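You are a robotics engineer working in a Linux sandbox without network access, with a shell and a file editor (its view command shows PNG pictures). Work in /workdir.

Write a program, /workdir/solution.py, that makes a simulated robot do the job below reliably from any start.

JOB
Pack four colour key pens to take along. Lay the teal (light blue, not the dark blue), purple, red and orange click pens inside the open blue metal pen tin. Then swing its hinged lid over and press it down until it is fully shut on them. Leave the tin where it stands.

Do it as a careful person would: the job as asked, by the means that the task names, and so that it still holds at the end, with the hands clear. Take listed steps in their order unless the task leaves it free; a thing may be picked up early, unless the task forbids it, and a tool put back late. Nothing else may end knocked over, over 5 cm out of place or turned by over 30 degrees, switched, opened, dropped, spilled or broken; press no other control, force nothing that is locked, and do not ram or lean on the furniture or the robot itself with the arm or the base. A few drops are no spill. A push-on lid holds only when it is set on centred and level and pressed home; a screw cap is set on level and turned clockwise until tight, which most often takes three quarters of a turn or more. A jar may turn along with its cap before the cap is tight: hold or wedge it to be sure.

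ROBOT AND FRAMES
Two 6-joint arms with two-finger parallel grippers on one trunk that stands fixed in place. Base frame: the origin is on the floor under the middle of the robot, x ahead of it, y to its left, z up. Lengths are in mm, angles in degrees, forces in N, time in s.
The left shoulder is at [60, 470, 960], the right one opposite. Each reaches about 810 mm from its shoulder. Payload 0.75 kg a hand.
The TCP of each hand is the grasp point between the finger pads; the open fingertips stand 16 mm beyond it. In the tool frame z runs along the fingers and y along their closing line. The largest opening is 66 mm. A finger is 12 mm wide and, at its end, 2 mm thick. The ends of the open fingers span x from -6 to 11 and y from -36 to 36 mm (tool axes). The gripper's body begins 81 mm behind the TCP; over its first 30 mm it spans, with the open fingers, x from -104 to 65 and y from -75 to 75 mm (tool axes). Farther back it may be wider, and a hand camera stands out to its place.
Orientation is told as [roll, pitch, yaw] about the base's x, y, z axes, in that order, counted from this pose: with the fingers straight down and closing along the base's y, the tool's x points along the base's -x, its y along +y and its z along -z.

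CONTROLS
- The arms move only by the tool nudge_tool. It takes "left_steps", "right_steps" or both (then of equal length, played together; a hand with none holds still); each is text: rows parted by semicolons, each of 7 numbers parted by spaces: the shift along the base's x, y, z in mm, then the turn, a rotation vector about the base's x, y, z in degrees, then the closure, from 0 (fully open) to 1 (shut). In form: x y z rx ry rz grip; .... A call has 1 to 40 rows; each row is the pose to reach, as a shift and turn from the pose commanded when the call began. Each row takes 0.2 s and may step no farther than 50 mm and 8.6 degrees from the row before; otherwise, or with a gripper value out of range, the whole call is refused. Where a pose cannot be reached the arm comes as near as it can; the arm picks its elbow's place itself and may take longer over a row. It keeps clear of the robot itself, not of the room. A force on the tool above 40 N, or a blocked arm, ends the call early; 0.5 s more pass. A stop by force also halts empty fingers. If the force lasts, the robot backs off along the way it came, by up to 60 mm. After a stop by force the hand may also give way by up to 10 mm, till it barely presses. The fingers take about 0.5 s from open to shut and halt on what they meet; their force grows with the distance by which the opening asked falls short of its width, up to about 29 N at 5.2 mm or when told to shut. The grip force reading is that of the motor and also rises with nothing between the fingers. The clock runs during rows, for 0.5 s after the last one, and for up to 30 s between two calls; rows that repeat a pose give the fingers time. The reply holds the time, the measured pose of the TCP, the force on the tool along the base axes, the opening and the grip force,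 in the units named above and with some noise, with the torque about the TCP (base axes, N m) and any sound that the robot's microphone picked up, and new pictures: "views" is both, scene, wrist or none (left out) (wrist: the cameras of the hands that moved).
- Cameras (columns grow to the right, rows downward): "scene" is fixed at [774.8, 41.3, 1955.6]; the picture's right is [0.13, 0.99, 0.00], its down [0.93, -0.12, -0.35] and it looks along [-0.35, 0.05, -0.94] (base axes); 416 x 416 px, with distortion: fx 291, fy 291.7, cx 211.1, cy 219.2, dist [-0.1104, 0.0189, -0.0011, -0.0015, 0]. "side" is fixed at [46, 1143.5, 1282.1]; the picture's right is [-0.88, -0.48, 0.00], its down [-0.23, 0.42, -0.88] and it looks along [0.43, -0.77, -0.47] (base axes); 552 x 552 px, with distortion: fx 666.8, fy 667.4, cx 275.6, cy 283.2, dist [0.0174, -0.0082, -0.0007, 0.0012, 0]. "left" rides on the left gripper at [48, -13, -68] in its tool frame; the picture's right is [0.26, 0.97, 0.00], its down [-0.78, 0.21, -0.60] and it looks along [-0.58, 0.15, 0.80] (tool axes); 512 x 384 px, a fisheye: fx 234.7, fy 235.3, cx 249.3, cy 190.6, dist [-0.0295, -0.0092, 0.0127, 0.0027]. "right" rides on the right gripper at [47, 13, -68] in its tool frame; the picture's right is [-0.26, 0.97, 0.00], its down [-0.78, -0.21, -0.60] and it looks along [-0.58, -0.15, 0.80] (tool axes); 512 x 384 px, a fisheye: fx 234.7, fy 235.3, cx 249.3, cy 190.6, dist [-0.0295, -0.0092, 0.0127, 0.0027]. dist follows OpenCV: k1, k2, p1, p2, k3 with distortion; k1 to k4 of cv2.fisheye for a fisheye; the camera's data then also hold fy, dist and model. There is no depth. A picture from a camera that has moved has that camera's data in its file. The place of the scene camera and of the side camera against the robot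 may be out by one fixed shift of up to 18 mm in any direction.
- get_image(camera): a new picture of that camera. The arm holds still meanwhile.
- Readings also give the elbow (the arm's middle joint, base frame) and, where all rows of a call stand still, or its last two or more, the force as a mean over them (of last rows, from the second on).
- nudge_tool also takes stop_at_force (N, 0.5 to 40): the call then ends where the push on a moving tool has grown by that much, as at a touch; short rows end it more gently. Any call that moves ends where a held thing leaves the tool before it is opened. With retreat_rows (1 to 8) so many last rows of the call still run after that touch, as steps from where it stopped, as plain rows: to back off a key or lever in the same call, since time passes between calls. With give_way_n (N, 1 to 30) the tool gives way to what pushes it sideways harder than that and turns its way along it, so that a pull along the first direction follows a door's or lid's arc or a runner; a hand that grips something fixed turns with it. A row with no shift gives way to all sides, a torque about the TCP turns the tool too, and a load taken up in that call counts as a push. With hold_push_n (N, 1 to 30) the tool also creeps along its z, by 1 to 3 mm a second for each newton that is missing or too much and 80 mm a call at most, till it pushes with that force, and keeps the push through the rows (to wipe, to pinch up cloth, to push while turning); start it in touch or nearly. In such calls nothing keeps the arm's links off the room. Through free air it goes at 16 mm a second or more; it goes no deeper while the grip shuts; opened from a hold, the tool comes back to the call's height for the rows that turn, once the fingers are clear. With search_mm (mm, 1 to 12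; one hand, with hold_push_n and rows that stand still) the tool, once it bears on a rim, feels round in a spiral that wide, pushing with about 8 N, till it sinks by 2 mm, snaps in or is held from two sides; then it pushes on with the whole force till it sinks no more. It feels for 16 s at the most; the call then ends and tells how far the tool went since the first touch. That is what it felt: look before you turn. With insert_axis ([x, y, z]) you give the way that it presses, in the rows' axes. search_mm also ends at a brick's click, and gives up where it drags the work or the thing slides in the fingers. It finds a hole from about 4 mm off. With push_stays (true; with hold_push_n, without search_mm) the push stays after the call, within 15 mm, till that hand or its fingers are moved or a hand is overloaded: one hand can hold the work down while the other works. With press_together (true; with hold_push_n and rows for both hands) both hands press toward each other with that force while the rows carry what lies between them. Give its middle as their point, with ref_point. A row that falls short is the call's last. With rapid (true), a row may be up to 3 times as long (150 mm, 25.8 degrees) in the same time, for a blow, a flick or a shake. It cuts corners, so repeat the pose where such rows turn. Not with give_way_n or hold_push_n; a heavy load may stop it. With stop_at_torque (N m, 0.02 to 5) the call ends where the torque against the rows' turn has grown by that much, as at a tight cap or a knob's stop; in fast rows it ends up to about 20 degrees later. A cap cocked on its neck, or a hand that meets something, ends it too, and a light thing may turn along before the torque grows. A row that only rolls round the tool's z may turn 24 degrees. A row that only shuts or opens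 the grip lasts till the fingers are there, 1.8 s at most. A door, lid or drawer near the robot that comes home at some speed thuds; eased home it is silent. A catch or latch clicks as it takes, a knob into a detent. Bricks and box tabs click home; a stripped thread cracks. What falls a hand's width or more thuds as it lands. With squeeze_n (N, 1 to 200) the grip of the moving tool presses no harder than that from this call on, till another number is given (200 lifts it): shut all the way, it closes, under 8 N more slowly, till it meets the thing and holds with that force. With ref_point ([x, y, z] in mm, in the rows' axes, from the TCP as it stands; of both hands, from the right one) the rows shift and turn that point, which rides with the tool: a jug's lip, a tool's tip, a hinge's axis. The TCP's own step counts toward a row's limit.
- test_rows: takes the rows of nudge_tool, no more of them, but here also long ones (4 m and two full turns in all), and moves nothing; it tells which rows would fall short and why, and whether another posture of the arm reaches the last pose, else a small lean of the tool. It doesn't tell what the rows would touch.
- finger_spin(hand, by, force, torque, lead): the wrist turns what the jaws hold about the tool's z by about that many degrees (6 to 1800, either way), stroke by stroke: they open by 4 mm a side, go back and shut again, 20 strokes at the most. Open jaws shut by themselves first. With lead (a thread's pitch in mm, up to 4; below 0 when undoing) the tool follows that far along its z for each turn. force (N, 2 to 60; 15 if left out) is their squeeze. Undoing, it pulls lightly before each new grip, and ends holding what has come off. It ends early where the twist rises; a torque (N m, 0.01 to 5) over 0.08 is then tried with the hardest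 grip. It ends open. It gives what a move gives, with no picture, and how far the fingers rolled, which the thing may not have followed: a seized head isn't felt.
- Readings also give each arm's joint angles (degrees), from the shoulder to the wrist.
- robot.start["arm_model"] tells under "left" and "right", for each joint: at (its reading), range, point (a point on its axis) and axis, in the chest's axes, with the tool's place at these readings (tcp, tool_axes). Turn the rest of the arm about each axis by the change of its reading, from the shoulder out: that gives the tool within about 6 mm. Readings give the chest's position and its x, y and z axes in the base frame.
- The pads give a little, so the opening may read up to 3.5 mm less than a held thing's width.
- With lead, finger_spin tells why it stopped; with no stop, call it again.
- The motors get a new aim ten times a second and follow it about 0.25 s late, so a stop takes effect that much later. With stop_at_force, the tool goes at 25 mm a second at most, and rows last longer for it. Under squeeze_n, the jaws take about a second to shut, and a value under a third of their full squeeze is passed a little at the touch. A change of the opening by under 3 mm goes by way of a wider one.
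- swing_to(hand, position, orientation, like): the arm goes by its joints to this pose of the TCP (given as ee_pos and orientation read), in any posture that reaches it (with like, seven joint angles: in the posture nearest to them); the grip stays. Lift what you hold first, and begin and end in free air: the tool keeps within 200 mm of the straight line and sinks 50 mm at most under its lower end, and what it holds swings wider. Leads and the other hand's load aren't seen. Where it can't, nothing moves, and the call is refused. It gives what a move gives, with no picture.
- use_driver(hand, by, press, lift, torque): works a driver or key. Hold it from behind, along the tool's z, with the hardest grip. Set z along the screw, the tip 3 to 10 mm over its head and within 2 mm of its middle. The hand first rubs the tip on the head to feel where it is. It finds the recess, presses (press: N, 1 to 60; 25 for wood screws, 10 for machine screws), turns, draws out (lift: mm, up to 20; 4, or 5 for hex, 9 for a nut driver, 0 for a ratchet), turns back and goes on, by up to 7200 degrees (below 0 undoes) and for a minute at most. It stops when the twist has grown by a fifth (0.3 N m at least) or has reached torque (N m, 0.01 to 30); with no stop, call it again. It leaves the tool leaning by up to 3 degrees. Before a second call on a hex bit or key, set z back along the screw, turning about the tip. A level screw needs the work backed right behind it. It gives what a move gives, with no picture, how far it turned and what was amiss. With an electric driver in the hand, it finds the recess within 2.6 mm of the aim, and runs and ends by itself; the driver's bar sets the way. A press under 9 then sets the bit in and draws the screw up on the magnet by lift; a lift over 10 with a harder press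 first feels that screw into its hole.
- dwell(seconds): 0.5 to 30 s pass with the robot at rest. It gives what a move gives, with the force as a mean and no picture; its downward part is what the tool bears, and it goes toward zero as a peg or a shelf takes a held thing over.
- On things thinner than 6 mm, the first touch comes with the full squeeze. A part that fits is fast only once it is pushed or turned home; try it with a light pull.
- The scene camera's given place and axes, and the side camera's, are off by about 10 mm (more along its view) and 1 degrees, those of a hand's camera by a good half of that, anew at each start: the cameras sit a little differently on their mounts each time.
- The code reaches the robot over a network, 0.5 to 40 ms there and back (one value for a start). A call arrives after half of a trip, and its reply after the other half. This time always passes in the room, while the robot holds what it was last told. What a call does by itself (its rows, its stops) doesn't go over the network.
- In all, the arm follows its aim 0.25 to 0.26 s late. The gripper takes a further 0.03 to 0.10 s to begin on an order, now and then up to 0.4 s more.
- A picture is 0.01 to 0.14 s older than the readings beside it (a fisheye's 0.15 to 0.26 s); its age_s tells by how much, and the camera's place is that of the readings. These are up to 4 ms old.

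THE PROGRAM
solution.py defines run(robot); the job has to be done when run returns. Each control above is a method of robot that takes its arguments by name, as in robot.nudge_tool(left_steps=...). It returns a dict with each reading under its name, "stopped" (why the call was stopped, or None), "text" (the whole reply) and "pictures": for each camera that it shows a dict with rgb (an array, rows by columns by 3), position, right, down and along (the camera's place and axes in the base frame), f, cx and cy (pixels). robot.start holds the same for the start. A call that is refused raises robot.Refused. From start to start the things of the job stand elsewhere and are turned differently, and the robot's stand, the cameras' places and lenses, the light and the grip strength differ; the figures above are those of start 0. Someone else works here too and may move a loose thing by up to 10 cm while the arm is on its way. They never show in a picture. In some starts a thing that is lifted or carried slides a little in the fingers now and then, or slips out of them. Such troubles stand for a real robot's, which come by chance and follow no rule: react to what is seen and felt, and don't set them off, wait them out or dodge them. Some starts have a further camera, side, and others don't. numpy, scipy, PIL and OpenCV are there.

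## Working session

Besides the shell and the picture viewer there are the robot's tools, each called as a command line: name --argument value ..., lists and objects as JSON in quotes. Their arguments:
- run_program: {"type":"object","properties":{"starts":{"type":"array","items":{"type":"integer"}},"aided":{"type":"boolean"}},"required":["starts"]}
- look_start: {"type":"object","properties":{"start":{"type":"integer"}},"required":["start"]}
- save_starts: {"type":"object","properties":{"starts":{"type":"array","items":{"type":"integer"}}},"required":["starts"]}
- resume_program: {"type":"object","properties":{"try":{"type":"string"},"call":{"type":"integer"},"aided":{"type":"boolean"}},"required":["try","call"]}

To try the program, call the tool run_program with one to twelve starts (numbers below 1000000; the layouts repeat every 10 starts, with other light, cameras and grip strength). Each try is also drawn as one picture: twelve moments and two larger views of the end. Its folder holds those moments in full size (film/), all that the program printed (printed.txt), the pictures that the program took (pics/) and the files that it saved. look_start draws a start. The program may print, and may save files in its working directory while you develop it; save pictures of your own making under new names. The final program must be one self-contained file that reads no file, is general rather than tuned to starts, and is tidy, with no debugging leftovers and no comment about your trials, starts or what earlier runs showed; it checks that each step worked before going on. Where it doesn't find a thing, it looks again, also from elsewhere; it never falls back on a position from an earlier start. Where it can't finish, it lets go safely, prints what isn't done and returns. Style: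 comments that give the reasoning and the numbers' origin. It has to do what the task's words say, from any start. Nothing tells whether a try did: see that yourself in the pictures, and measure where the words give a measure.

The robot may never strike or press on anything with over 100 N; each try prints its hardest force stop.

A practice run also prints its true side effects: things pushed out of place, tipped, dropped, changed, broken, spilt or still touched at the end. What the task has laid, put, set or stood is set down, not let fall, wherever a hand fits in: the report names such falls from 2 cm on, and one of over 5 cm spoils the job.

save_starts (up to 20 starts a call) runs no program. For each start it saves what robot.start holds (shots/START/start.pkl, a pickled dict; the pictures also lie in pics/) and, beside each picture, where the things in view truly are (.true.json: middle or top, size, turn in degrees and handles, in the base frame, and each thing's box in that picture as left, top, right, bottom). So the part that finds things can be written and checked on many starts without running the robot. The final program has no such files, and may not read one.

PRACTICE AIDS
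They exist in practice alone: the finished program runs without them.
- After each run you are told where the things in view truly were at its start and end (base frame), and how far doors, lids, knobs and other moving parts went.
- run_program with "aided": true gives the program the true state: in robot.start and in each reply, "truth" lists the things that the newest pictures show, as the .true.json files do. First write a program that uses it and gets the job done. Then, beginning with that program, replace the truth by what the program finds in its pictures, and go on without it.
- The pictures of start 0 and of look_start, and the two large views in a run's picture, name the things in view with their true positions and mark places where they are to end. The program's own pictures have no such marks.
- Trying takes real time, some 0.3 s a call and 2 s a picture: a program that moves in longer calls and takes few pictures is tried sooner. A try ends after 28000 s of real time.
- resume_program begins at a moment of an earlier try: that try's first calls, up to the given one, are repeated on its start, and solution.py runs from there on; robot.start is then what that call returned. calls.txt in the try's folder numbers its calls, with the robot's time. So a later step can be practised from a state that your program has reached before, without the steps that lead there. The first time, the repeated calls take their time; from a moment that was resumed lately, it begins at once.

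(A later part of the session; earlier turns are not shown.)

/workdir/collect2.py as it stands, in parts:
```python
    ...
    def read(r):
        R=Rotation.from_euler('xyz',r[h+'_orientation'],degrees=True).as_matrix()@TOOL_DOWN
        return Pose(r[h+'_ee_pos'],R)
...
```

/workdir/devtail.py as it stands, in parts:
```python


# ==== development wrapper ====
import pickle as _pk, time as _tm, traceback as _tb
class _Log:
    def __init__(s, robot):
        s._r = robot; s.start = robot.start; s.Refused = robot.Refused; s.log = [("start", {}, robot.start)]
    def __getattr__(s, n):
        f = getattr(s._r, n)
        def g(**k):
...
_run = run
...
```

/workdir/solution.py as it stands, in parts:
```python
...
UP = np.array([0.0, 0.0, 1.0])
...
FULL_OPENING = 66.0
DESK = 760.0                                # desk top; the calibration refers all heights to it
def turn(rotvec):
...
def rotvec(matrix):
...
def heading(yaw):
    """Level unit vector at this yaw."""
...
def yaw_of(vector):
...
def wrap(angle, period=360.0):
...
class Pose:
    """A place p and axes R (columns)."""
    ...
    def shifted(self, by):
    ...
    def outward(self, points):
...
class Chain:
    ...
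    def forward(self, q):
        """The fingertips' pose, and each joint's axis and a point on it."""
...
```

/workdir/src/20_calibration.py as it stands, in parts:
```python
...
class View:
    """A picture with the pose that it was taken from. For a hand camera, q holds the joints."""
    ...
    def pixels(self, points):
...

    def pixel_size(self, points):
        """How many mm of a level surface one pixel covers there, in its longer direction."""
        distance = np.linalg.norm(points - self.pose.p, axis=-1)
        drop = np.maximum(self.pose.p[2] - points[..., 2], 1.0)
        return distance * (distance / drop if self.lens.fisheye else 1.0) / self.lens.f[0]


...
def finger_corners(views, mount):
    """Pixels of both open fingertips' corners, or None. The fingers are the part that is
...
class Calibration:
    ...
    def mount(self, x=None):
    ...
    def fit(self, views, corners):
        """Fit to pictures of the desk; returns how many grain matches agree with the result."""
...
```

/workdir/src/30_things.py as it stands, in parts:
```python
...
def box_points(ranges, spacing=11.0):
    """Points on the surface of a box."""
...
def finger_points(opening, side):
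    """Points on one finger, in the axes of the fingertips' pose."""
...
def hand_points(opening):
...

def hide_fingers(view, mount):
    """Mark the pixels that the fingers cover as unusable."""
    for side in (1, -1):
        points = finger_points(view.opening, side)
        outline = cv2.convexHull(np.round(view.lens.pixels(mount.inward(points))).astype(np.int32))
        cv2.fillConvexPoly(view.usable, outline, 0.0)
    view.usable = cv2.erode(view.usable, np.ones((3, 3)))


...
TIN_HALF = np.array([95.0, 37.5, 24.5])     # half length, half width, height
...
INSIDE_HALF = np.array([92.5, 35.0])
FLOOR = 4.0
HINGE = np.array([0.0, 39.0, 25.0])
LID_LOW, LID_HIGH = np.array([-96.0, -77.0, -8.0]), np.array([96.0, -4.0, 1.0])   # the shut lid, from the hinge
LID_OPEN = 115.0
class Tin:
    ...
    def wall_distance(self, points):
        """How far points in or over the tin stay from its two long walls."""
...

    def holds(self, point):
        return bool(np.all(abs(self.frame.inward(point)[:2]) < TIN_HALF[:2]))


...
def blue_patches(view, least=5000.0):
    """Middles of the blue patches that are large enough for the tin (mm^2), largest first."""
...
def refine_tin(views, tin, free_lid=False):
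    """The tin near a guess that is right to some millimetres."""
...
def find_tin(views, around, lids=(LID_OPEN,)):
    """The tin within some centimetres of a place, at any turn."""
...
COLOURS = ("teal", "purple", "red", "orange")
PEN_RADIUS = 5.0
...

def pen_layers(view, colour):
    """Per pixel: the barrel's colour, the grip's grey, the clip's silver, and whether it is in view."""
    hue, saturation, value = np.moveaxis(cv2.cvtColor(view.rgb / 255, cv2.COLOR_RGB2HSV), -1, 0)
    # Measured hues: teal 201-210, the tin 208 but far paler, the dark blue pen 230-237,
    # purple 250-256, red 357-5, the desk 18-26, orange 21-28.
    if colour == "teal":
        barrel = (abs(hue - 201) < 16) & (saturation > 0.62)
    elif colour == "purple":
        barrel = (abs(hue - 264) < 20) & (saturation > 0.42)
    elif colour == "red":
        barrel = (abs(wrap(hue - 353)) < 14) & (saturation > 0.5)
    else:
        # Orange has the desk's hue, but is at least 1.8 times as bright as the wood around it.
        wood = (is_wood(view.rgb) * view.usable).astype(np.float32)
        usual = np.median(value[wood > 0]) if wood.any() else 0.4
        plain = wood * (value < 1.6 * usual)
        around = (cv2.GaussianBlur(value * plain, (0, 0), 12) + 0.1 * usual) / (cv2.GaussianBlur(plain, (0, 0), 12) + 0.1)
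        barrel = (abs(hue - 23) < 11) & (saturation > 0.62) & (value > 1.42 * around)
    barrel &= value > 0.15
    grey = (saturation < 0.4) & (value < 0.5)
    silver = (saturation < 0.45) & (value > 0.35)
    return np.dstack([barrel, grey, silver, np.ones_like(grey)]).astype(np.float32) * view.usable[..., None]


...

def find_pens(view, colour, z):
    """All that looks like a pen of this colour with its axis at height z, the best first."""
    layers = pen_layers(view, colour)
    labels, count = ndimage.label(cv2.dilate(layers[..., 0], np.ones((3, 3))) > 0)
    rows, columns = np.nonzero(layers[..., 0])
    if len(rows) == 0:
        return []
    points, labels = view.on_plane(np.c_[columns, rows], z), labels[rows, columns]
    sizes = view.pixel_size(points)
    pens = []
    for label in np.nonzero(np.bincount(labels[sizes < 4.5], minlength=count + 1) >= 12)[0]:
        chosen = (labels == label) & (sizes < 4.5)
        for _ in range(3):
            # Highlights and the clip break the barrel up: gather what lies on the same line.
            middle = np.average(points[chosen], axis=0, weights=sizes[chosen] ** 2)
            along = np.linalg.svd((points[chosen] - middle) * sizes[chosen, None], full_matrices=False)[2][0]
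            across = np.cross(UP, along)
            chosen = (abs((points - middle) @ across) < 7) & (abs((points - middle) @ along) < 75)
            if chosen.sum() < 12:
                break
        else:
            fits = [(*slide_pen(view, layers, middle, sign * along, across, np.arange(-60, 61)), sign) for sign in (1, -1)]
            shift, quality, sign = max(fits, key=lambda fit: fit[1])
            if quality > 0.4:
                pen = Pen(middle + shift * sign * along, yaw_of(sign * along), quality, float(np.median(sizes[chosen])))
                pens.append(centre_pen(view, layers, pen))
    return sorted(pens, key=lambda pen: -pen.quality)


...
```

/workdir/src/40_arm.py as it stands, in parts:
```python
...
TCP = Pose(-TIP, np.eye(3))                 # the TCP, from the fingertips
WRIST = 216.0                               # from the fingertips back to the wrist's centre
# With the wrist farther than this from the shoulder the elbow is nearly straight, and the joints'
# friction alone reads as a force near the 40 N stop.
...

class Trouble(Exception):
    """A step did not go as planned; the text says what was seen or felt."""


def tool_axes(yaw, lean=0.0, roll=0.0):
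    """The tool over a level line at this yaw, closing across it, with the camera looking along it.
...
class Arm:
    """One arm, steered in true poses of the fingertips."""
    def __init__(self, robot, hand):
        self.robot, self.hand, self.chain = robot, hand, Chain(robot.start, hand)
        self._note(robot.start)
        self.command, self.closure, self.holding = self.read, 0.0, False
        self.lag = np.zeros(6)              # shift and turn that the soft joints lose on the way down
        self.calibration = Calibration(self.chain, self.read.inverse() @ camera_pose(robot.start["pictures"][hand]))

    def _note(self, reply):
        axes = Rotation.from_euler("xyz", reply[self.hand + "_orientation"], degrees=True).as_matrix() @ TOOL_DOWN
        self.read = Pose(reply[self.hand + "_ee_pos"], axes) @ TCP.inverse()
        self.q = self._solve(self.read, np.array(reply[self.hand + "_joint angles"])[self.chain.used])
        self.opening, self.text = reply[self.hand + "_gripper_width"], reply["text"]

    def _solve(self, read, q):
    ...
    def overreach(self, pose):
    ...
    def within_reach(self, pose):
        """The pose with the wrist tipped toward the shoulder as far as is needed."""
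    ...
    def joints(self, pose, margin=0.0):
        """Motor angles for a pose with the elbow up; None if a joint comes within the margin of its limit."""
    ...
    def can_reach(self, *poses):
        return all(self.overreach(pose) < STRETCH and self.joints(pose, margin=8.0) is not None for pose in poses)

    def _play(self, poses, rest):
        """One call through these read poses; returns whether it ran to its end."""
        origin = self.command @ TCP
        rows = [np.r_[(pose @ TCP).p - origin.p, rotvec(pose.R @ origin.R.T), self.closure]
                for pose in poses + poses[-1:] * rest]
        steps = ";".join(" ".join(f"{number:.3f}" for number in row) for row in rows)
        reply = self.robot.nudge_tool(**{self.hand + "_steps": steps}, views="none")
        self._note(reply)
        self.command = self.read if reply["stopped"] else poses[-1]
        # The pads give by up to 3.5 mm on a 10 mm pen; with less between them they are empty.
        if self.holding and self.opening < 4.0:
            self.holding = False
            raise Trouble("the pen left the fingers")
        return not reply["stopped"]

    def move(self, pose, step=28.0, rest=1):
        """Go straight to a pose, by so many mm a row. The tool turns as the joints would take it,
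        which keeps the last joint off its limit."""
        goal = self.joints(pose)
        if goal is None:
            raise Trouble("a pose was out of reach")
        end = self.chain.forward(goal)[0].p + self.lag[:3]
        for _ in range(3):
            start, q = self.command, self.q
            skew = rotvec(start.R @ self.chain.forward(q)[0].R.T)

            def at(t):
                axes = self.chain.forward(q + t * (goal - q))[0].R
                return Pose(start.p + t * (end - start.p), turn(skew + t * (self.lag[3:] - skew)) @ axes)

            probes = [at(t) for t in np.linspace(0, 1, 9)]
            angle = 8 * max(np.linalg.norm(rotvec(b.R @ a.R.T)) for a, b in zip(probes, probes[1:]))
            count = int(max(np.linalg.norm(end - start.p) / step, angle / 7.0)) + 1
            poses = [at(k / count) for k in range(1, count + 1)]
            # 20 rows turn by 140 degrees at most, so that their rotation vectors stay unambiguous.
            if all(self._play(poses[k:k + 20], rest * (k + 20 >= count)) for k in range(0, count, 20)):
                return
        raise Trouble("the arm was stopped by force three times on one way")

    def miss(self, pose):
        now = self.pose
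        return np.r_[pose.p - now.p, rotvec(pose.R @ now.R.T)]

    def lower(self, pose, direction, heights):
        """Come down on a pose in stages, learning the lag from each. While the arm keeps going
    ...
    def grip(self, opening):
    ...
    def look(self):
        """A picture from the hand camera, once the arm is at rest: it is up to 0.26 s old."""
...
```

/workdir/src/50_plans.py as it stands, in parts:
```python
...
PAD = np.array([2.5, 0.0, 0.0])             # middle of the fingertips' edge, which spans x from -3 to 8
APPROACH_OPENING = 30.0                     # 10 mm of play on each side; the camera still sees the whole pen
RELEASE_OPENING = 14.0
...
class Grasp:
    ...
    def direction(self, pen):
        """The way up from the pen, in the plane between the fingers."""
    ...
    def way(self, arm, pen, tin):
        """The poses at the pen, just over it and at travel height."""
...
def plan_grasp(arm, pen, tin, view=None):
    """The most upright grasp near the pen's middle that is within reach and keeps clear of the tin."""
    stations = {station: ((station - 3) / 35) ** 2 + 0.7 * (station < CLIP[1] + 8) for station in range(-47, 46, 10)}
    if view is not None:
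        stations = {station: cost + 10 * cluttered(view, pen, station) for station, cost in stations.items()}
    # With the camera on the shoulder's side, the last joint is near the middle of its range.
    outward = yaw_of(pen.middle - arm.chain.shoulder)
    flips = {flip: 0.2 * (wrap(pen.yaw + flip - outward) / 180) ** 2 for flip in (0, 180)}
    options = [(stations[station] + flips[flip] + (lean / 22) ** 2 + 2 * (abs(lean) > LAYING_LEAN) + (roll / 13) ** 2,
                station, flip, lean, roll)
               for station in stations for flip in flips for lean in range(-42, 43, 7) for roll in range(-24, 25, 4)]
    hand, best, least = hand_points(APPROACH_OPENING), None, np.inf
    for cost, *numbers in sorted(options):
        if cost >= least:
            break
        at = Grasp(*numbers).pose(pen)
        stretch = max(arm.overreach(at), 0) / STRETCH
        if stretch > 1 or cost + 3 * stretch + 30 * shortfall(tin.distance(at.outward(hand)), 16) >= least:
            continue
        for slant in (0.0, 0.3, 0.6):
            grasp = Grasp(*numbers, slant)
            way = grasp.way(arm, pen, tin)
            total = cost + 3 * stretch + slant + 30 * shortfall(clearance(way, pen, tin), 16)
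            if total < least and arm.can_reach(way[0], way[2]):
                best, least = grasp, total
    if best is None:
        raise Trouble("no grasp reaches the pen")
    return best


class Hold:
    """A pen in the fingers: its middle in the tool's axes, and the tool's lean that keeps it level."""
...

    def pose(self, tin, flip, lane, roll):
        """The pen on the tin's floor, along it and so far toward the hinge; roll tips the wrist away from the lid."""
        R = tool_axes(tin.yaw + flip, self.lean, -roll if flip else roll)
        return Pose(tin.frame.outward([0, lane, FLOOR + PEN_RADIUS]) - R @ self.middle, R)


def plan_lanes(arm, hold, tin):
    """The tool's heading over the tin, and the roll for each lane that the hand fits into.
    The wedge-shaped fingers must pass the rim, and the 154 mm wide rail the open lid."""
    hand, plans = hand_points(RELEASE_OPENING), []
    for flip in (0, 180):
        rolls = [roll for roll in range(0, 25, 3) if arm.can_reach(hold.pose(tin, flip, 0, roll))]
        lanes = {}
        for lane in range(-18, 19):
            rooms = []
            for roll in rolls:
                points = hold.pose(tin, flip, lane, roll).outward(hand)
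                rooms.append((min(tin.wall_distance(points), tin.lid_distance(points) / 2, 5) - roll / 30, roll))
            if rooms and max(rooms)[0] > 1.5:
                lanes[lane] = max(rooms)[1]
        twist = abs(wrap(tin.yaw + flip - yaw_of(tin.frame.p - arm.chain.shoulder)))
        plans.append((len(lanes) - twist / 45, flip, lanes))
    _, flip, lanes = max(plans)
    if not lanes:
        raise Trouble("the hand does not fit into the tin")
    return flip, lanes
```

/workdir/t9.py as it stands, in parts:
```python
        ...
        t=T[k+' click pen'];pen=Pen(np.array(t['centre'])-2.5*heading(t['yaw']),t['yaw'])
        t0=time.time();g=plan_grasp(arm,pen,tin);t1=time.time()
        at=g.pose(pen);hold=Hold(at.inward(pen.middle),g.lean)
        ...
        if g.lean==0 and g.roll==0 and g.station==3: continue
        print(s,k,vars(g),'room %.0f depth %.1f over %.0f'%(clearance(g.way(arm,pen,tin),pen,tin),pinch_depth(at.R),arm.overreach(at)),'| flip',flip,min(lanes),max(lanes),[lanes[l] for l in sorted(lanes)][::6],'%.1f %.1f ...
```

View /workdir/v/a.png

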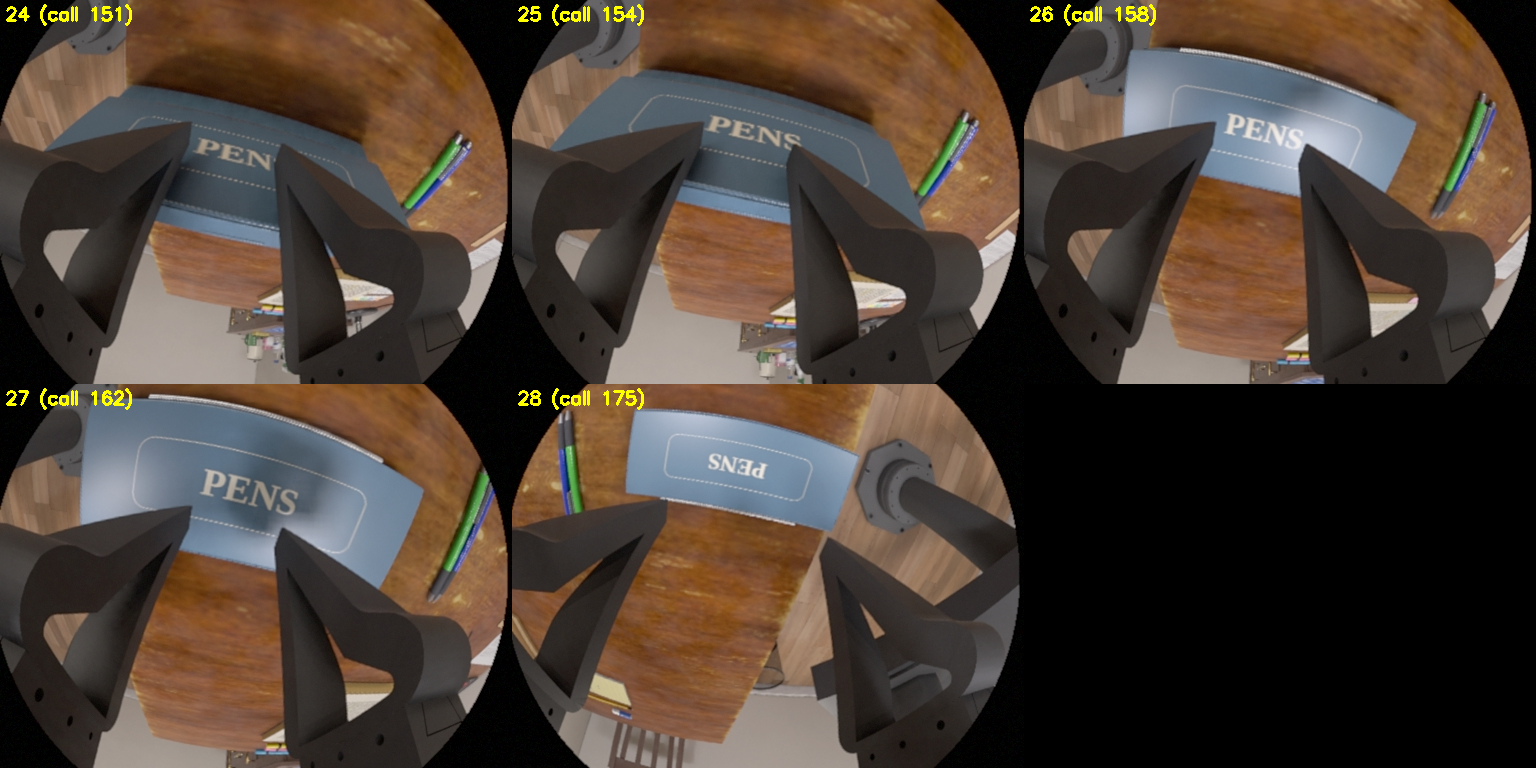

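```bash
cd /workdir; python3 - <<'E'
p='/workdir/src/40_arm.py';s=open(p).read()
a=s.index("# With the wrist farther");b=s.index("class Trouble")
s=s[:a]+'''# With the wrist this far from the shoulder the elbow is nearly straight, and the joints' friction
# alone reads as about 30 N. Stretched further it reads up to 38 N, close to the 40 N stop.
REACH, STRETCH = 572.0, 20.0
SLACK = 2.5                                 # the shoulder's friction holds it until its command has turned back so far
TRAVEL = DESK + 140                         # the open lid is 102 mm high, and the arm may run 26 mm low


'''+s[b:]
s=s.replace('''        self.lag = np.zeros(6)              # shift and turn that the soft joints lose on the way down
''','''        self.lag = np.zeros(6)              # shift and turn that the soft joints lose on the way down
        self.slack = 0.0                    # what is added to the shoulder's command on the way up
        self.clicked = False
''')
s=s.replace('''        self.opening, self.text = reply[self.hand + "_gripper_width"], reply["text"]
''','''        self.opening = reply[self.hand + "_gripper_width"]
''')
s=s.replace("self.joints(pose, margin=8.0)","self.joints(pose, margin=4.0)")
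a=s.index("    def _play(");b=s.index("    def miss(")
s=s[:a]+'''    def _play(self, poses, rest):
        """One call through these read poses; returns whether it ran to its end."""
        origin = self.command @ TCP
        rows = [np.r_[(pose @ TCP).p - origin.p, rotvec(pose.R @ origin.R.T), self.closure]
                for pose in poses + poses[-1:] * rest]
        steps = ";".join(" ".join(f"{number:.3f}" for number in row) for row in rows)
        reply = self.robot.nudge_tool(**{self.hand + "_steps": steps}, views="none")
        self._note(reply)
        self.clicked |= "click" in reply["text"]
        self.command, self.slack = (self.read, 0.0) if reply["stopped"] else (poses[-1], self.slack)
        # The pads give by up to 3.5 mm on a 10 mm pen; with much less between them they are empty.
        if self.holding and self.opening < 4.0:
            self.holding = False
            raise Trouble("the pen left the fingers")
        return not reply["stopped"]

    def _raised(self, pose, angle):
        """The pose, turned upward about the shoulder."""
        shoulder = self.chain.shoulder
        R = turn(angle * np.cross(heading(yaw_of(pose.p - WRIST * pose.R[:, 2] - shoulder)), UP))
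        return Pose(shoulder - R @ shoulder, R) @ pose

    def move(self, pose, step=28.0, rest=1):
        """Go straight to a pose, by so many mm a row. The tool turns as the joints would take it,
        which keeps the last joint off its limit."""
        goal = self.joints(pose)
        if goal is None:
            raise Trouble("a pose was out of reach")
        end = self.chain.forward(goal)[0].p + self.lag[:3]
        stalls = 0
        while stalls < 3:
            start, q = self._raised(self.command, -self.slack), self.q
            skew = rotvec(start.R @ self.chain.forward(q)[0].R.T)

            def at(t):
                axes = self.chain.forward(q + t * (goal - q))[0].R
                return Pose(start.p + t * (end - start.p), turn(skew + t * (self.lag[3:] - skew)) @ axes)

            probes = [at(t) for t in np.linspace(0, 1, 9)]
            angle = 8 * max(np.linalg.norm(rotvec(b.R @ a.R.T)) for a, b in zip(probes, probes[1:]))
            count = int(max(np.linalg.norm(end - start.p) / step, angle / 7.0)) + 1
            # Without a first row that takes up the shoulder's slack, a lift would begin 10 mm sideways.
            slack = self.slack if abs(goal[1] - q[1]) < 0.3 else SLACK * (goal[1] < q[1])
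            poses = [self._raised(at(k / count), slack) for k in range(int(slack == self.slack), count + 1)]
            self.slack = slack
            # 20 rows turn by 140 degrees at most, so that their rotation vectors stay unambiguous.
            if all(self._play(poses[k:k + 20], rest * (k + 20 >= len(poses))) for k in range(0, len(poses), 20)):
                return
            # Friction alone can set the force stop off, so go on for as long as the arm gains ground.
            stalls += np.abs(goal - self.q).max() > np.abs(goal - q).max() - 1.0
        raise Trouble("force stops kept the arm from going on")

    def rise(self, height=TRAVEL):
        pose = self.pose
        if pose.p[2] < height - 10:
            self.move(self.within_reach(pose.shifted((height - pose.p[2]) * UP)), step=20)

'''+s[b:]
open(p,'w').write(s)

p='/workdir/src/30_things.py';s=open(p).read()
s=s.replace('''def hide_fingers(view, mount):
    """Mark the pixels that the fingers cover as unusable."""
    for side in (1, -1):
        points = finger_points(view.opening, side)
        outline = cv2.convexHull(np.round(view.lens.pixels(mount.inward(points))).astype(np.int32))
        cv2.fillConvexPoly(view.usable, outline, 0.0)
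    view.usable = cv2.erode(view.usable, np.ones((3, 3)))
''','''def hide_fingers(view, mount):
    for side in (1, -1):
        view.usable *= 1 - view.covered(view.pose.outward(mount.inward(finger_points(view.opening, side))))
    view.usable = cv2.erode(view.usable, np.ones((3, 3)))
''')
s=s.replace('''def pen_layers(view, colour):
    """Per pixel: the barrel's colour, the grip's grey, the clip's silver, and whether it is in view."""
''','''def pen_layers(view, colour, within=None):
    """Per pixel: the barrel's colour, the grip's grey, the clip's silver, and whether it is in view.
    A mask may confine the colour to a part of the picture that shows no desk."""
''')
s=s.replace('''    else:
        # Orange has''','''    elif within is not None:
        barrel = (abs(hue - 23) < 11) & (saturation > 0.55)
    else:
        # Orange has''')
s=s.replace('''    barrel &= value > 0.15
''','''    barrel &= (value > 0.15) & (True if within is None else within > 0)
''')
s=s.replace('''def find_pens(view, colour, z):
    """All that looks like a pen of this colour with its axis at height z, the best first."""
    layers = pen_layers(view, colour)''','''def find_pens(view, colour, z, within=None):
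    """All that looks like a pen of this colour with its axis at height z, the best first."""
    layers = pen_layers(view, colour, within)''')
s=s.replace('''    def holds(self, point):''','''    def mouth(self):
        return self.frame.outward(box_points(np.array([[-1, 1], [-1, 1], [1, 1]]) * np.r_[INSIDE_HALF, TIN_HALF[2]][:, None]))

    def with_lid(self, lid):
        return Tin(*self.numbers[:3], lid, self.agreement)

    def holds(self, point):''')
open(p,'w').write(s)

p='/workdir/src/20_calibration.py';s=open(p).read()
s=s.replace('''    def pixel_size(self, points):''','''    def covered(self, points):
        """A mask of the pixels within the outline of these points."""
        mask = np.zeros_like(self.usable)
        cv2.fillConvexPoly(mask, cv2.convexHull(np.round(self.pixels(points)).astype(np.int32)), 1.0)
        return mask

    def pixel_size(self, points):''')
open(p,'w').write(s)

p='/workdir/src/50_plans.py';s=open(p).read()
s=s.replace("for lean in range(-42, 43, 7)","for lean in range(-28, 29, 7)")
s=s.replace("stretch = max(arm.overreach(at), 0) / STRETCH\n        if stretch > 1 or cost + 3 * stretch","stretch = max(arm.overreach(at), 0) / STRETCH\n        if stretch > 1 or cost + 4 * stretch").replace("total = cost + 3 * stretch","total = cost + 4 * stretch")
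s=s.replace('''    if best is None:
        raise Trouble("no grasp reaches the pen")
    return best
''','''    return best, least
''')
s=s.replace("for lane in range(-18, 19)","for lane in range(-20, 21)")
s+='''

def widest_opening(pose, tin):
    """How far the fingers can open in the tin before they meet its rim."""
    opening = RELEASE_OPENING
    while tin.wall_distance(pose.outward(hand_points(opening + 2))) > 2.0:
        opening += 2
    return opening
'''
open(p,'w').write(s)
E
cat > src/60_job.py <<'E'


# ---------------------------------------------------------------- the job

# Poses for the first round of pictures: distance from the shoulder's axis, bearing from the tin
# (away from the robot's middle), height over the desk, outward tilt and spin. They cover what the
# arm can reach and turn every joint, so that the calibration can tell the joints' offsets apart.
SURVEY = [(430, 0, 225, -10, 0), (430, 25, 225, -15, 0), (370, 45, 215, -15, 0), (470, 30, 175, 0, 70),
          (600, 15, 175, 20, 140), (600, 0, 165, 20, 60), (470, 15, 175, 0, -70), (520, -10, 185, -5, -20)]
LID_UPRIGHT = 92.0                          # the hinge holds the lid anywhere above about 75 degrees


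class Job:
    def __init__(self, robot):
        self.robot, self.arm, self.side, self.tin = robot, None, 0, None
        self.pens = {}                      # colour: where that pen was last seen on the desk
        self.packed = {}                    # colour: the pen's two ends in the tin's axes

    # ------------------------------------------------------------ looking

    def see(self):
        view = self.arm.look()
        hide_fingers(view, self.arm.calibration.mount())
        return view

    def look_at(self, point, yaw, height=TRAVEL):
        """A picture with the point 12 degrees ahead of the tool's axis, where the fingers hide nothing."""
        arm = self.arm
        if abs(wrap(yaw - yaw_of(point - arm.chain.shoulder))) > 140:
            yaw += 180
        pose = Pose([point[0], point[1], height], tool_axes(yaw, 6))
        for _ in range(3):
            pose = arm.within_reach(pose)
            eye, ray = (pose @ arm.calibration.mount()).p, pose.R @ turn([0, -12, 0])[:, 2]
            pose = pose.shifted((point - eye - ray * (point[2] - eye[2]) / ray[2]) * [1, 1, 0])
        if not arm.holding:
            arm.closure = 0.0
        arm.move(arm.within_reach(pose), rest=3)
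        return self.see()

    def facing(self, yaw, point):
        """Of a line's two headings, the one that points away from the shoulder."""
        return yaw + 180 * (abs(wrap(yaw - yaw_of(point - self.arm.chain.shoulder))) > 90)

    def survey(self):
        """Choose the arm on the tin's side, calibrate it over the desk, and find the tin and the pens."""
        patches = blue_patches(View(self.robot.start["pictures"]["scene"]))
        around = patches[0]
        side = self.side = np.sign(around[1])
        arm = self.arm = Arm(self.robot, "left" if side > 0 else "right")
        views = []
        for distance, bearing, height, tilt, spin in SURVEY:
            yaw = yaw_of(around - arm.chain.shoulder) + side * bearing
            place = arm.chain.shoulder * [1, 1, 0] + distance * heading(yaw) + (DESK + height) * UP
            arm.move(Pose(place, turn(yaw * UP) @ turn([0, -tilt, 0]) @ tool_axes(side * spin)), rest=3)
            views.append(arm.look())
        agreeing = arm.calibration.fit(views, finger_corners(views, arm.calibration.given_mount))
        for view in views:
            hide_fingers(view, arm.calibration.mount())
        self.tin = find_tin(views, around)
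        dbg("calibration", agreeing, "tin", self.tin.numbers, self.tin.agreement)
        for colour in COLOURS:
            seen = [pen for pen in (self.spot(view, colour) for view in views) if pen]
            if seen:
                self.pens[colour] = max(seen, key=lambda pen: pen.quality - 0.1 * pen.pixel)

    def spot(self, view, colour, least=0.55):
        """The pen of this colour on the desk, if the picture shows it."""
        for pen in find_pens(view, colour, DESK + PEN_RADIUS):
            if pen.quality > least and not self.tin.holds(pen.middle):
                return pen
        return None

    def sight_tin(self, view):
        """Bring the tin's place and its lid's angle up to date; False if the picture does not show it."""
        tin = refine_tin([view], self.tin, free_lid=True)
        if tin.agreement < 0.85:
            others = [find_tin([view], patch, (LID_OPEN, LID_UPRIGHT)) for patch in blue_patches(view)[:2]]
            tin = max([tin] + others, key=lambda tin: tin.agreement)
        dbg("  tin", tin.numbers - self.tin.numbers, "%.2f" % tin.agreement)
        if tin.agreement > 0.7:
            self.tin = refine_tin([view], tin.with_lid(LID_OPEN)) if tin.lid > LID_OPEN - 4 else tin
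        return tin.agreement > 0.7

    def look_at_tin(self, yaw, hold=None):
        """A picture from right over the tin, which may have been moved."""
        for attempt in range(5):
            before = self.tin
            view = self.look_at(before.frame.outward([0, 0, 15]), yaw, TRAVEL + (20 if attempt < 2 else 110))
            if hold:
                view.usable = view.usable * (1 - view.covered(self.arm.pose.outward(hold.outline())))
            if not self.sight_tin(view):
                yaw += 70
            elif np.linalg.norm(self.tin.frame.p - before.frame.p) < 20 and abs(wrap(self.tin.yaw - before.yaw)) < 15:
                return view
            else:
                yaw = self.facing(self.tin.yaw, self.tin.frame.p)
        raise Trouble("the tin was not seen")

    def inspect(self):
        """Note which pens lie in the tin, and where."""
        view = self.look_at_tin(self.facing(self.tin.yaw, self.tin.frame.p))
        self.packed = {}
        for colour in COLOURS:
            for pen in find_pens(view, colour, DESK + FLOOR + PEN_RADIUS, view.covered(self.tin.mouth()))[:1]:
                ends = self.tin.frame.inward(pen.points()[[0, -1]])
                dbg("   ", colour, ends[:, :2].ravel(), "q %.2f" % pen.quality)
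                if pen.quality > 0.55 and np.all(abs(ends[:, :2]) < INSIDE_HALF + 3):
                    self.packed[colour] = ends

    def locate(self, colour):
        """A picture from over the pen, and the pen in it. If it is not where it was, look all over the desk."""
        foot = self.arm.chain.shoulder * [1, 1, 0] + DESK * UP
        places = [(foot + distance * heading(self.side * bearing), self.side * bearing + spin)
                  for distance, spin in ((360, 0), (600, 70)) for bearing in (-15, 15, 45, 70)]
        places.append((self.tin.frame.outward([0, 90, 0]), self.tin.yaw - 90))
        last = self.pens.pop(colour, None)
        if last:
            places.sort(key=lambda place: np.linalg.norm(place[0] - last.middle))
            places.insert(0, (last.middle, last.yaw + 90))
        while last or places:
            if last:
                view = self.look_at(last.middle, self.facing(last.yaw, last.middle))
                pen = self.spot(view, colour)
                if pen and np.linalg.norm(pen.middle - last.middle) < 30:
                    self.pens[colour] = pen
                    return pen, view
                last = pen
            else:
                last = self.spot(self.look_at(*places.pop(0), TRAVEL + 80), colour)
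                dbg("  searched", last and last.middle)
        raise Trouble("the pen was not found")

    # ------------------------------------------------------------ pens

    def pick(self, colour):
        arm = self.arm
        pen, view = self.locate(colour)
        grasp, cost = plan_grasp(arm, pen, self.tin, view)
        if cost > 9 and self.tin.lid > LID_UPRIGHT + 10:
            if plan_grasp(arm, pen, self.tin.with_lid(LID_UPRIGHT), view)[1] < cost - 3:
                self.swing_lid(LID_UPRIGHT)
                arm.rise()
                self.look_at_tin(self.facing(self.tin.yaw, self.tin.frame.p))
                pen, view = self.locate(colour)
                grasp, cost = plan_grasp(arm, pen, self.tin, view)
        if grasp is None:
            raise Trouble("no grasp reaches the pen")
        dbg(colour, pen.middle, "q %.2f" % pen.quality, list(vars(grasp).values()), "cost %.1f" % cost)
        at, near, over = grasp.way(arm, pen, self.tin)
        arm.closure = 1 - APPROACH_OPENING / FULL_OPENING
        arm.move(over)
        arm.lower(near, (over.p - near.p) / (over.p[2] - near.p[2]), (35, 0))
        seen = self.spot(self.see(), colour, 0.4)
        if seen:
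            dbg("  near", seen.middle - pen.middle, "%.1f q %.2f" % (wrap(seen.yaw - pen.yaw), seen.quality))
        if not seen or np.linalg.norm(seen.middle - pen.middle) > 12 or abs(wrap(seen.yaw - pen.yaw)) > 8:
            arm.move(over, step=20)
            self.pens[colour] = seen or pen
            raise Trouble("the pen was no longer where it had been seen")
        at, near, over = grasp.way(arm, seen, self.tin)
        arm.lower(at, grasp.direction(seen), (10,))
        arm.move(at.shifted(-3 * grasp.direction(seen)), step=4, rest=2)
        arm.grip(0)
        dbg("  shut", arm.opening, at.R.T @ arm.miss(at)[:3])
        arm.holding = 4 < arm.opening < 16
        if not arm.holding:
            arm.grip(APPROACH_OPENING)
        arm.move(near, step=8)
        dbg("  lifted", arm.opening, arm.miss(near))
        arm.move(over, step=20)
        if not arm.holding:
            raise Trouble("the fingers did not close on one pen")
        return Hold(at.inward(seen.middle), grasp.lean)

    def lay(self, hold):
        arm = self.arm
        self.look_at_tin(self.facing(self.tin.yaw, self.tin.frame.p), hold)
        for _ in range(2):
            if self.tin.lid < LID_OPEN:
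                self.open_lid(hold)
                self.look_at_tin(self.facing(self.tin.yaw, self.tin.frame.p), hold)
        tin = self.tin
        flip, lanes = plan_lanes(arm, hold, tin)
        others = [ends[:, 1].mean() for ends in self.packed.values()]
        lane = max(lanes, key=lambda y: min([abs(y - other) for other in others] + [16]) + 0.01 * y)
        pose = hold.pose(tin, flip, lane, lanes[lane])
        arm.move(arm.within_reach(pose.shifted((TRAVEL - pose.p[2]) * UP)))
        arm.lower(pose, UP, (70, 42, 28, 14))
        arm.move(pose.shifted(-1.5 * UP), step=4, rest=2)
        dbg("  others", np.round(others), "lane", lane, lanes[lane], (min(lanes), max(lanes)), "down", tin.frame.R.T @ arm.miss(pose)[:3], "spread", widest_opening(pose, tin))
        if 0 < len(others) < 3 and widest_opening(pose, tin) > RELEASE_OPENING + 4:
            arm.grip(widest_opening(pose, tin))
        arm.grip(RELEASE_OPENING + 2)
        arm.move(pose.shifted(35 * UP), step=5)
        dbg("  out", tin.frame.R.T @ arm.miss(pose.shifted(35 * UP))[:3])
        arm.rise()

    # ------------------------------------------------------------ the lid

    def lid_pose(self, angle, gap=0.0):
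        """The fingertips' narrow sides so far off the lid's outer face, 62 mm from the hinge."""
        tin = self.tin
        yaw = self.facing(tin.yaw - 90, tin.frame.p)
        backward = heading(yaw) @ tin.frame.R[:, 1]
        R = tool_axes(yaw, backward * np.interp(angle, [60, 110], [0, 15]))
        point = tin.frame.outward(HINGE + turn([-angle, 0, 0]) @ [0, -62, LID_HIGH[2] + gap + 5.5 * np.sin(np.radians(angle))])
        return self.arm.within_reach(Pose(point - R @ PAD, R))

    def swing_lid(self, to):
        """Push the lid over from behind. The fingers stand apart, so that the tin does not turn."""
        arm, start = self.arm, self.lid_pose(self.tin.lid, 24)
        arm.closure = 1 - 36 / FULL_OPENING
        arm.move(arm.within_reach(start.shifted((TRAVEL - start.p[2]) * UP)))
        arm.lower(start, UP, (25, 0))
        for angle in np.linspace(self.tin.lid, to, int((self.tin.lid - to) / 18) + 2):
            arm.move(self.lid_pose(angle), step=5)
            dbg("  lid %.0f" % angle, self.tin.frame.R.T @ arm.miss(self.lid_pose(angle))[:3])
        if to > 75:
            arm.move(self.lid_pose(to, 15), step=5)
            self.tin = self.tin.with_lid(to)

    def open_lid(self, hold):
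        """Push the lid back to its stop with the side of a finger, 75 mm over the desk."""
        arm, tin = self.arm, self.tin
        flip = 180 * (self.facing(tin.yaw, tin.frame.p) != tin.yaw)
        start, end = (hold.pose(tin, flip, y, 21).shifted(66 * UP) for y in (8, 57))
        arm.move(arm.within_reach(start.shifted((TRAVEL - start.p[2]) * UP)))
        arm.lower(start, UP, (25, 0))
        arm.move(arm.within_reach(end), step=4)
        dbg("  opened", tin.frame.R.T @ arm.miss(end)[:3])
        arm.move(start, step=10)
        arm.rise()

    def shut_lid(self):
        arm = self.arm
        self.swing_lid(25)
        arm.clicked = False
        shut = self.lid_pose(0)
        arm.lower(shut, UP, (14,))
        inward = -heading(yaw_of(shut.p - arm.chain.shoulder))
        for depth in (4, 8, 14, 20, 26):
            arm.move(shut.shifted(depth * (0.4 * inward - UP)), step=3, rest=2)
            dbg("  press", depth, self.tin.frame.R.T @ arm.miss(shut)[:3], arm.clicked)
            if depth >= 8 and arm.miss(shut)[2] > -2.5:
                break
        arm.move(shut.shifted(30 * UP), step=8)
        arm.rise()

    def recover(self):
        arm = self.arm
        if arm.holding:
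            return
        if arm.opening < RELEASE_OPENING:
            arm.grip(RELEASE_OPENING)
        arm.rise()


def run(robot):
    job = Job(robot)
    job.survey()
    for _ in range(9):
        missing = [colour for colour in COLOURS if colour not in job.packed]
        if not missing:
            break
        try:
            job.lay(job.pick(missing[0]))
        except Trouble as trouble:
            print(f"{missing[0]} pen: {trouble}")
            job.recover()
        job.inspect()
    job.shut_lid()
E
python3 - <<'E'
p='/workdir/src/50_plans.py';s=open(p).read()
s=s.replace('''    def pose(self, tin, flip, lane, roll):''','''    def outline(self):
        """Points around the pen in the tool's axes, with room for its clip and a small slide."""
        return self.middle + box_points(np.array([[-90.0, 90], [-8, 8], [-6, 6]])) @ tool_axes(0, self.lean)

    def pose(self, tin, flip, lane, roll):''')
open(p,'w').write(s)
E
cat >> devtail.py <<'E'
np.set_printoptions(precision=1, suppress=True, linewidth=200)
def dbg(*a): print("[%d]" % (len(_L.log) - 1), *a)
E
echo "dbg=print" >> dev.py
cat > build.sh <<'E'
cd /workdir; cat src/*.py devtail.py > solution.py; python3 -c "import solution"
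E
sh build.sh; sed -i 's/g=plan_grasp(arm,pen,tin);/g,c=plan_grasp(arm,pen,tin);\n        if c>9: tin2=tin.with_lid(92);g2,c2=plan_grasp(arm,pen,tin2);print("   upright",vars(g2),c2,clearance(g2.way(arm,pen,tin2),pen,tin2))\n        /; s/print(s,k,vars(g),/print(s,k,list(vars(g).values()),round(c,1),/' t9.py; python3 t9.py
```

```text
0 purple [23, 0, 14, 16, 0.0] 2.4 room 40 depth 2.1 over 0 | flip 180 -10 17 [6, 12, 15, 18, 24] 0.4 0.3
0 red [3, 180, -7, 0, 0.3] 0.4 room 25 depth 4.4 over -221 | flip 0 -12 17 [3, 9, 12, 15, 24] 0.2 0.3
0 orange [3, 0, -7, 0, 0.0] 0.1 room 66 depth 4.4 over -4 | flip 0 -12 17 [3, 9, 12, 15, 24] 0.0 0.3
1 teal [-7, 0, -14, 12, 0.0] 1.4 room 101 depth 2.5 over -1 | flip 180 -10 17 [6, 12, 15, 15, 24] 0.2 0.3
1 orange [-7, 0, -7, 0, 0.3] 0.5 room 16 depth 4.4 over -267 | flip 180 -12 17 [3, 9, 12, 15, 24] 0.2 0.3
2 red [23, 180, -21, 0, 0.0] 1.2 room 112 depth 3.2 over -2 | flip 0 -7 16 [9, 12, 18, 24] 0.1 0.3
3 purple [-7, 180, 21, 8, 0.0] 1.5 room 50 depth 2.3 over -2 | flip 0 -6 16 [9, 15, 18, 24] 0.3 0.3
4 teal [13, 0, 14, 12, 0.0] 1.4 room 117 depth 2.5 over -0 | flip 180 -10 17 [6, 12, 15, 18, 24] 0.3 0.3
   upright {'station': 3, 'flip': 180, 'lean': -21, 'roll': -4, 'slant': 0.0} 3.738890894107325 15.698510535048747
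5 purple [23, 0, 7, 24, 0.0] 23.1 room 4 depth 1.9 over 10 | flip 180 -14 18 [3, 6, 9, 9, 18, 24] 0.7 0.3
5 orange [-7, 0, 0, 0, 0.3] 1.5 room 14 depth 5.0 over 2 | flip 180 -13 18 [3, 6, 9, 9, 21, 24] 0.2 0.3
6 teal [-7, 0, -21, 16, 0.0] 2.5 room 44 depth 1.5 over 0 | flip 180 -10 17 [6, 12, 15, 18, 24] 0.2 0.3
6 red [13, 180, -7, 0, 0.0] 0.2 room 134 depth 4.4 over -4 | flip 180 -12 17 [3, 9, 12, 15, 24] 0.1 0.3
7 purple [-7, 180, 21, -8, 0.0] 1.5 room 60 depth 2.3 over -1 | flip 180 -6 16 [9, 15, 18, 24] 0.1 0.3
7 orange [13, 180, -14, -4, 0.0] 0.6 room 55 depth 3.3 over -7 | flip 180 -10 17 [6, 12, 15, 18, 24] 0.1 0.5
8 purple [-7, 0, -14, 8, 0.0] 0.9 room 45 depth 2.9 over -2 | flip 180 -10 17 [6, 12, 15, 15, 24] 0.1 0.3
8 orange [3, 180, -14, 12, 0.0] 1.3 room 104 depth 2.5 over -2 | flip 180 -10 17 [6, 12, 15, 15, 24] 0.3 0.3
9 teal [13, 180, -21, -4, 0.0] 1.1 room 46 depth 2.8 over 0 | flip 0 -7 16 [9, 12, 18, 24] 0.1 0.4
9 red [23, 180, -14, 0, 0.0] 0.8 room 18 depth 3.8 over -86 | flip 0 -10 17 [6, 12, 15, 18, 24] 0.3 0.3
```

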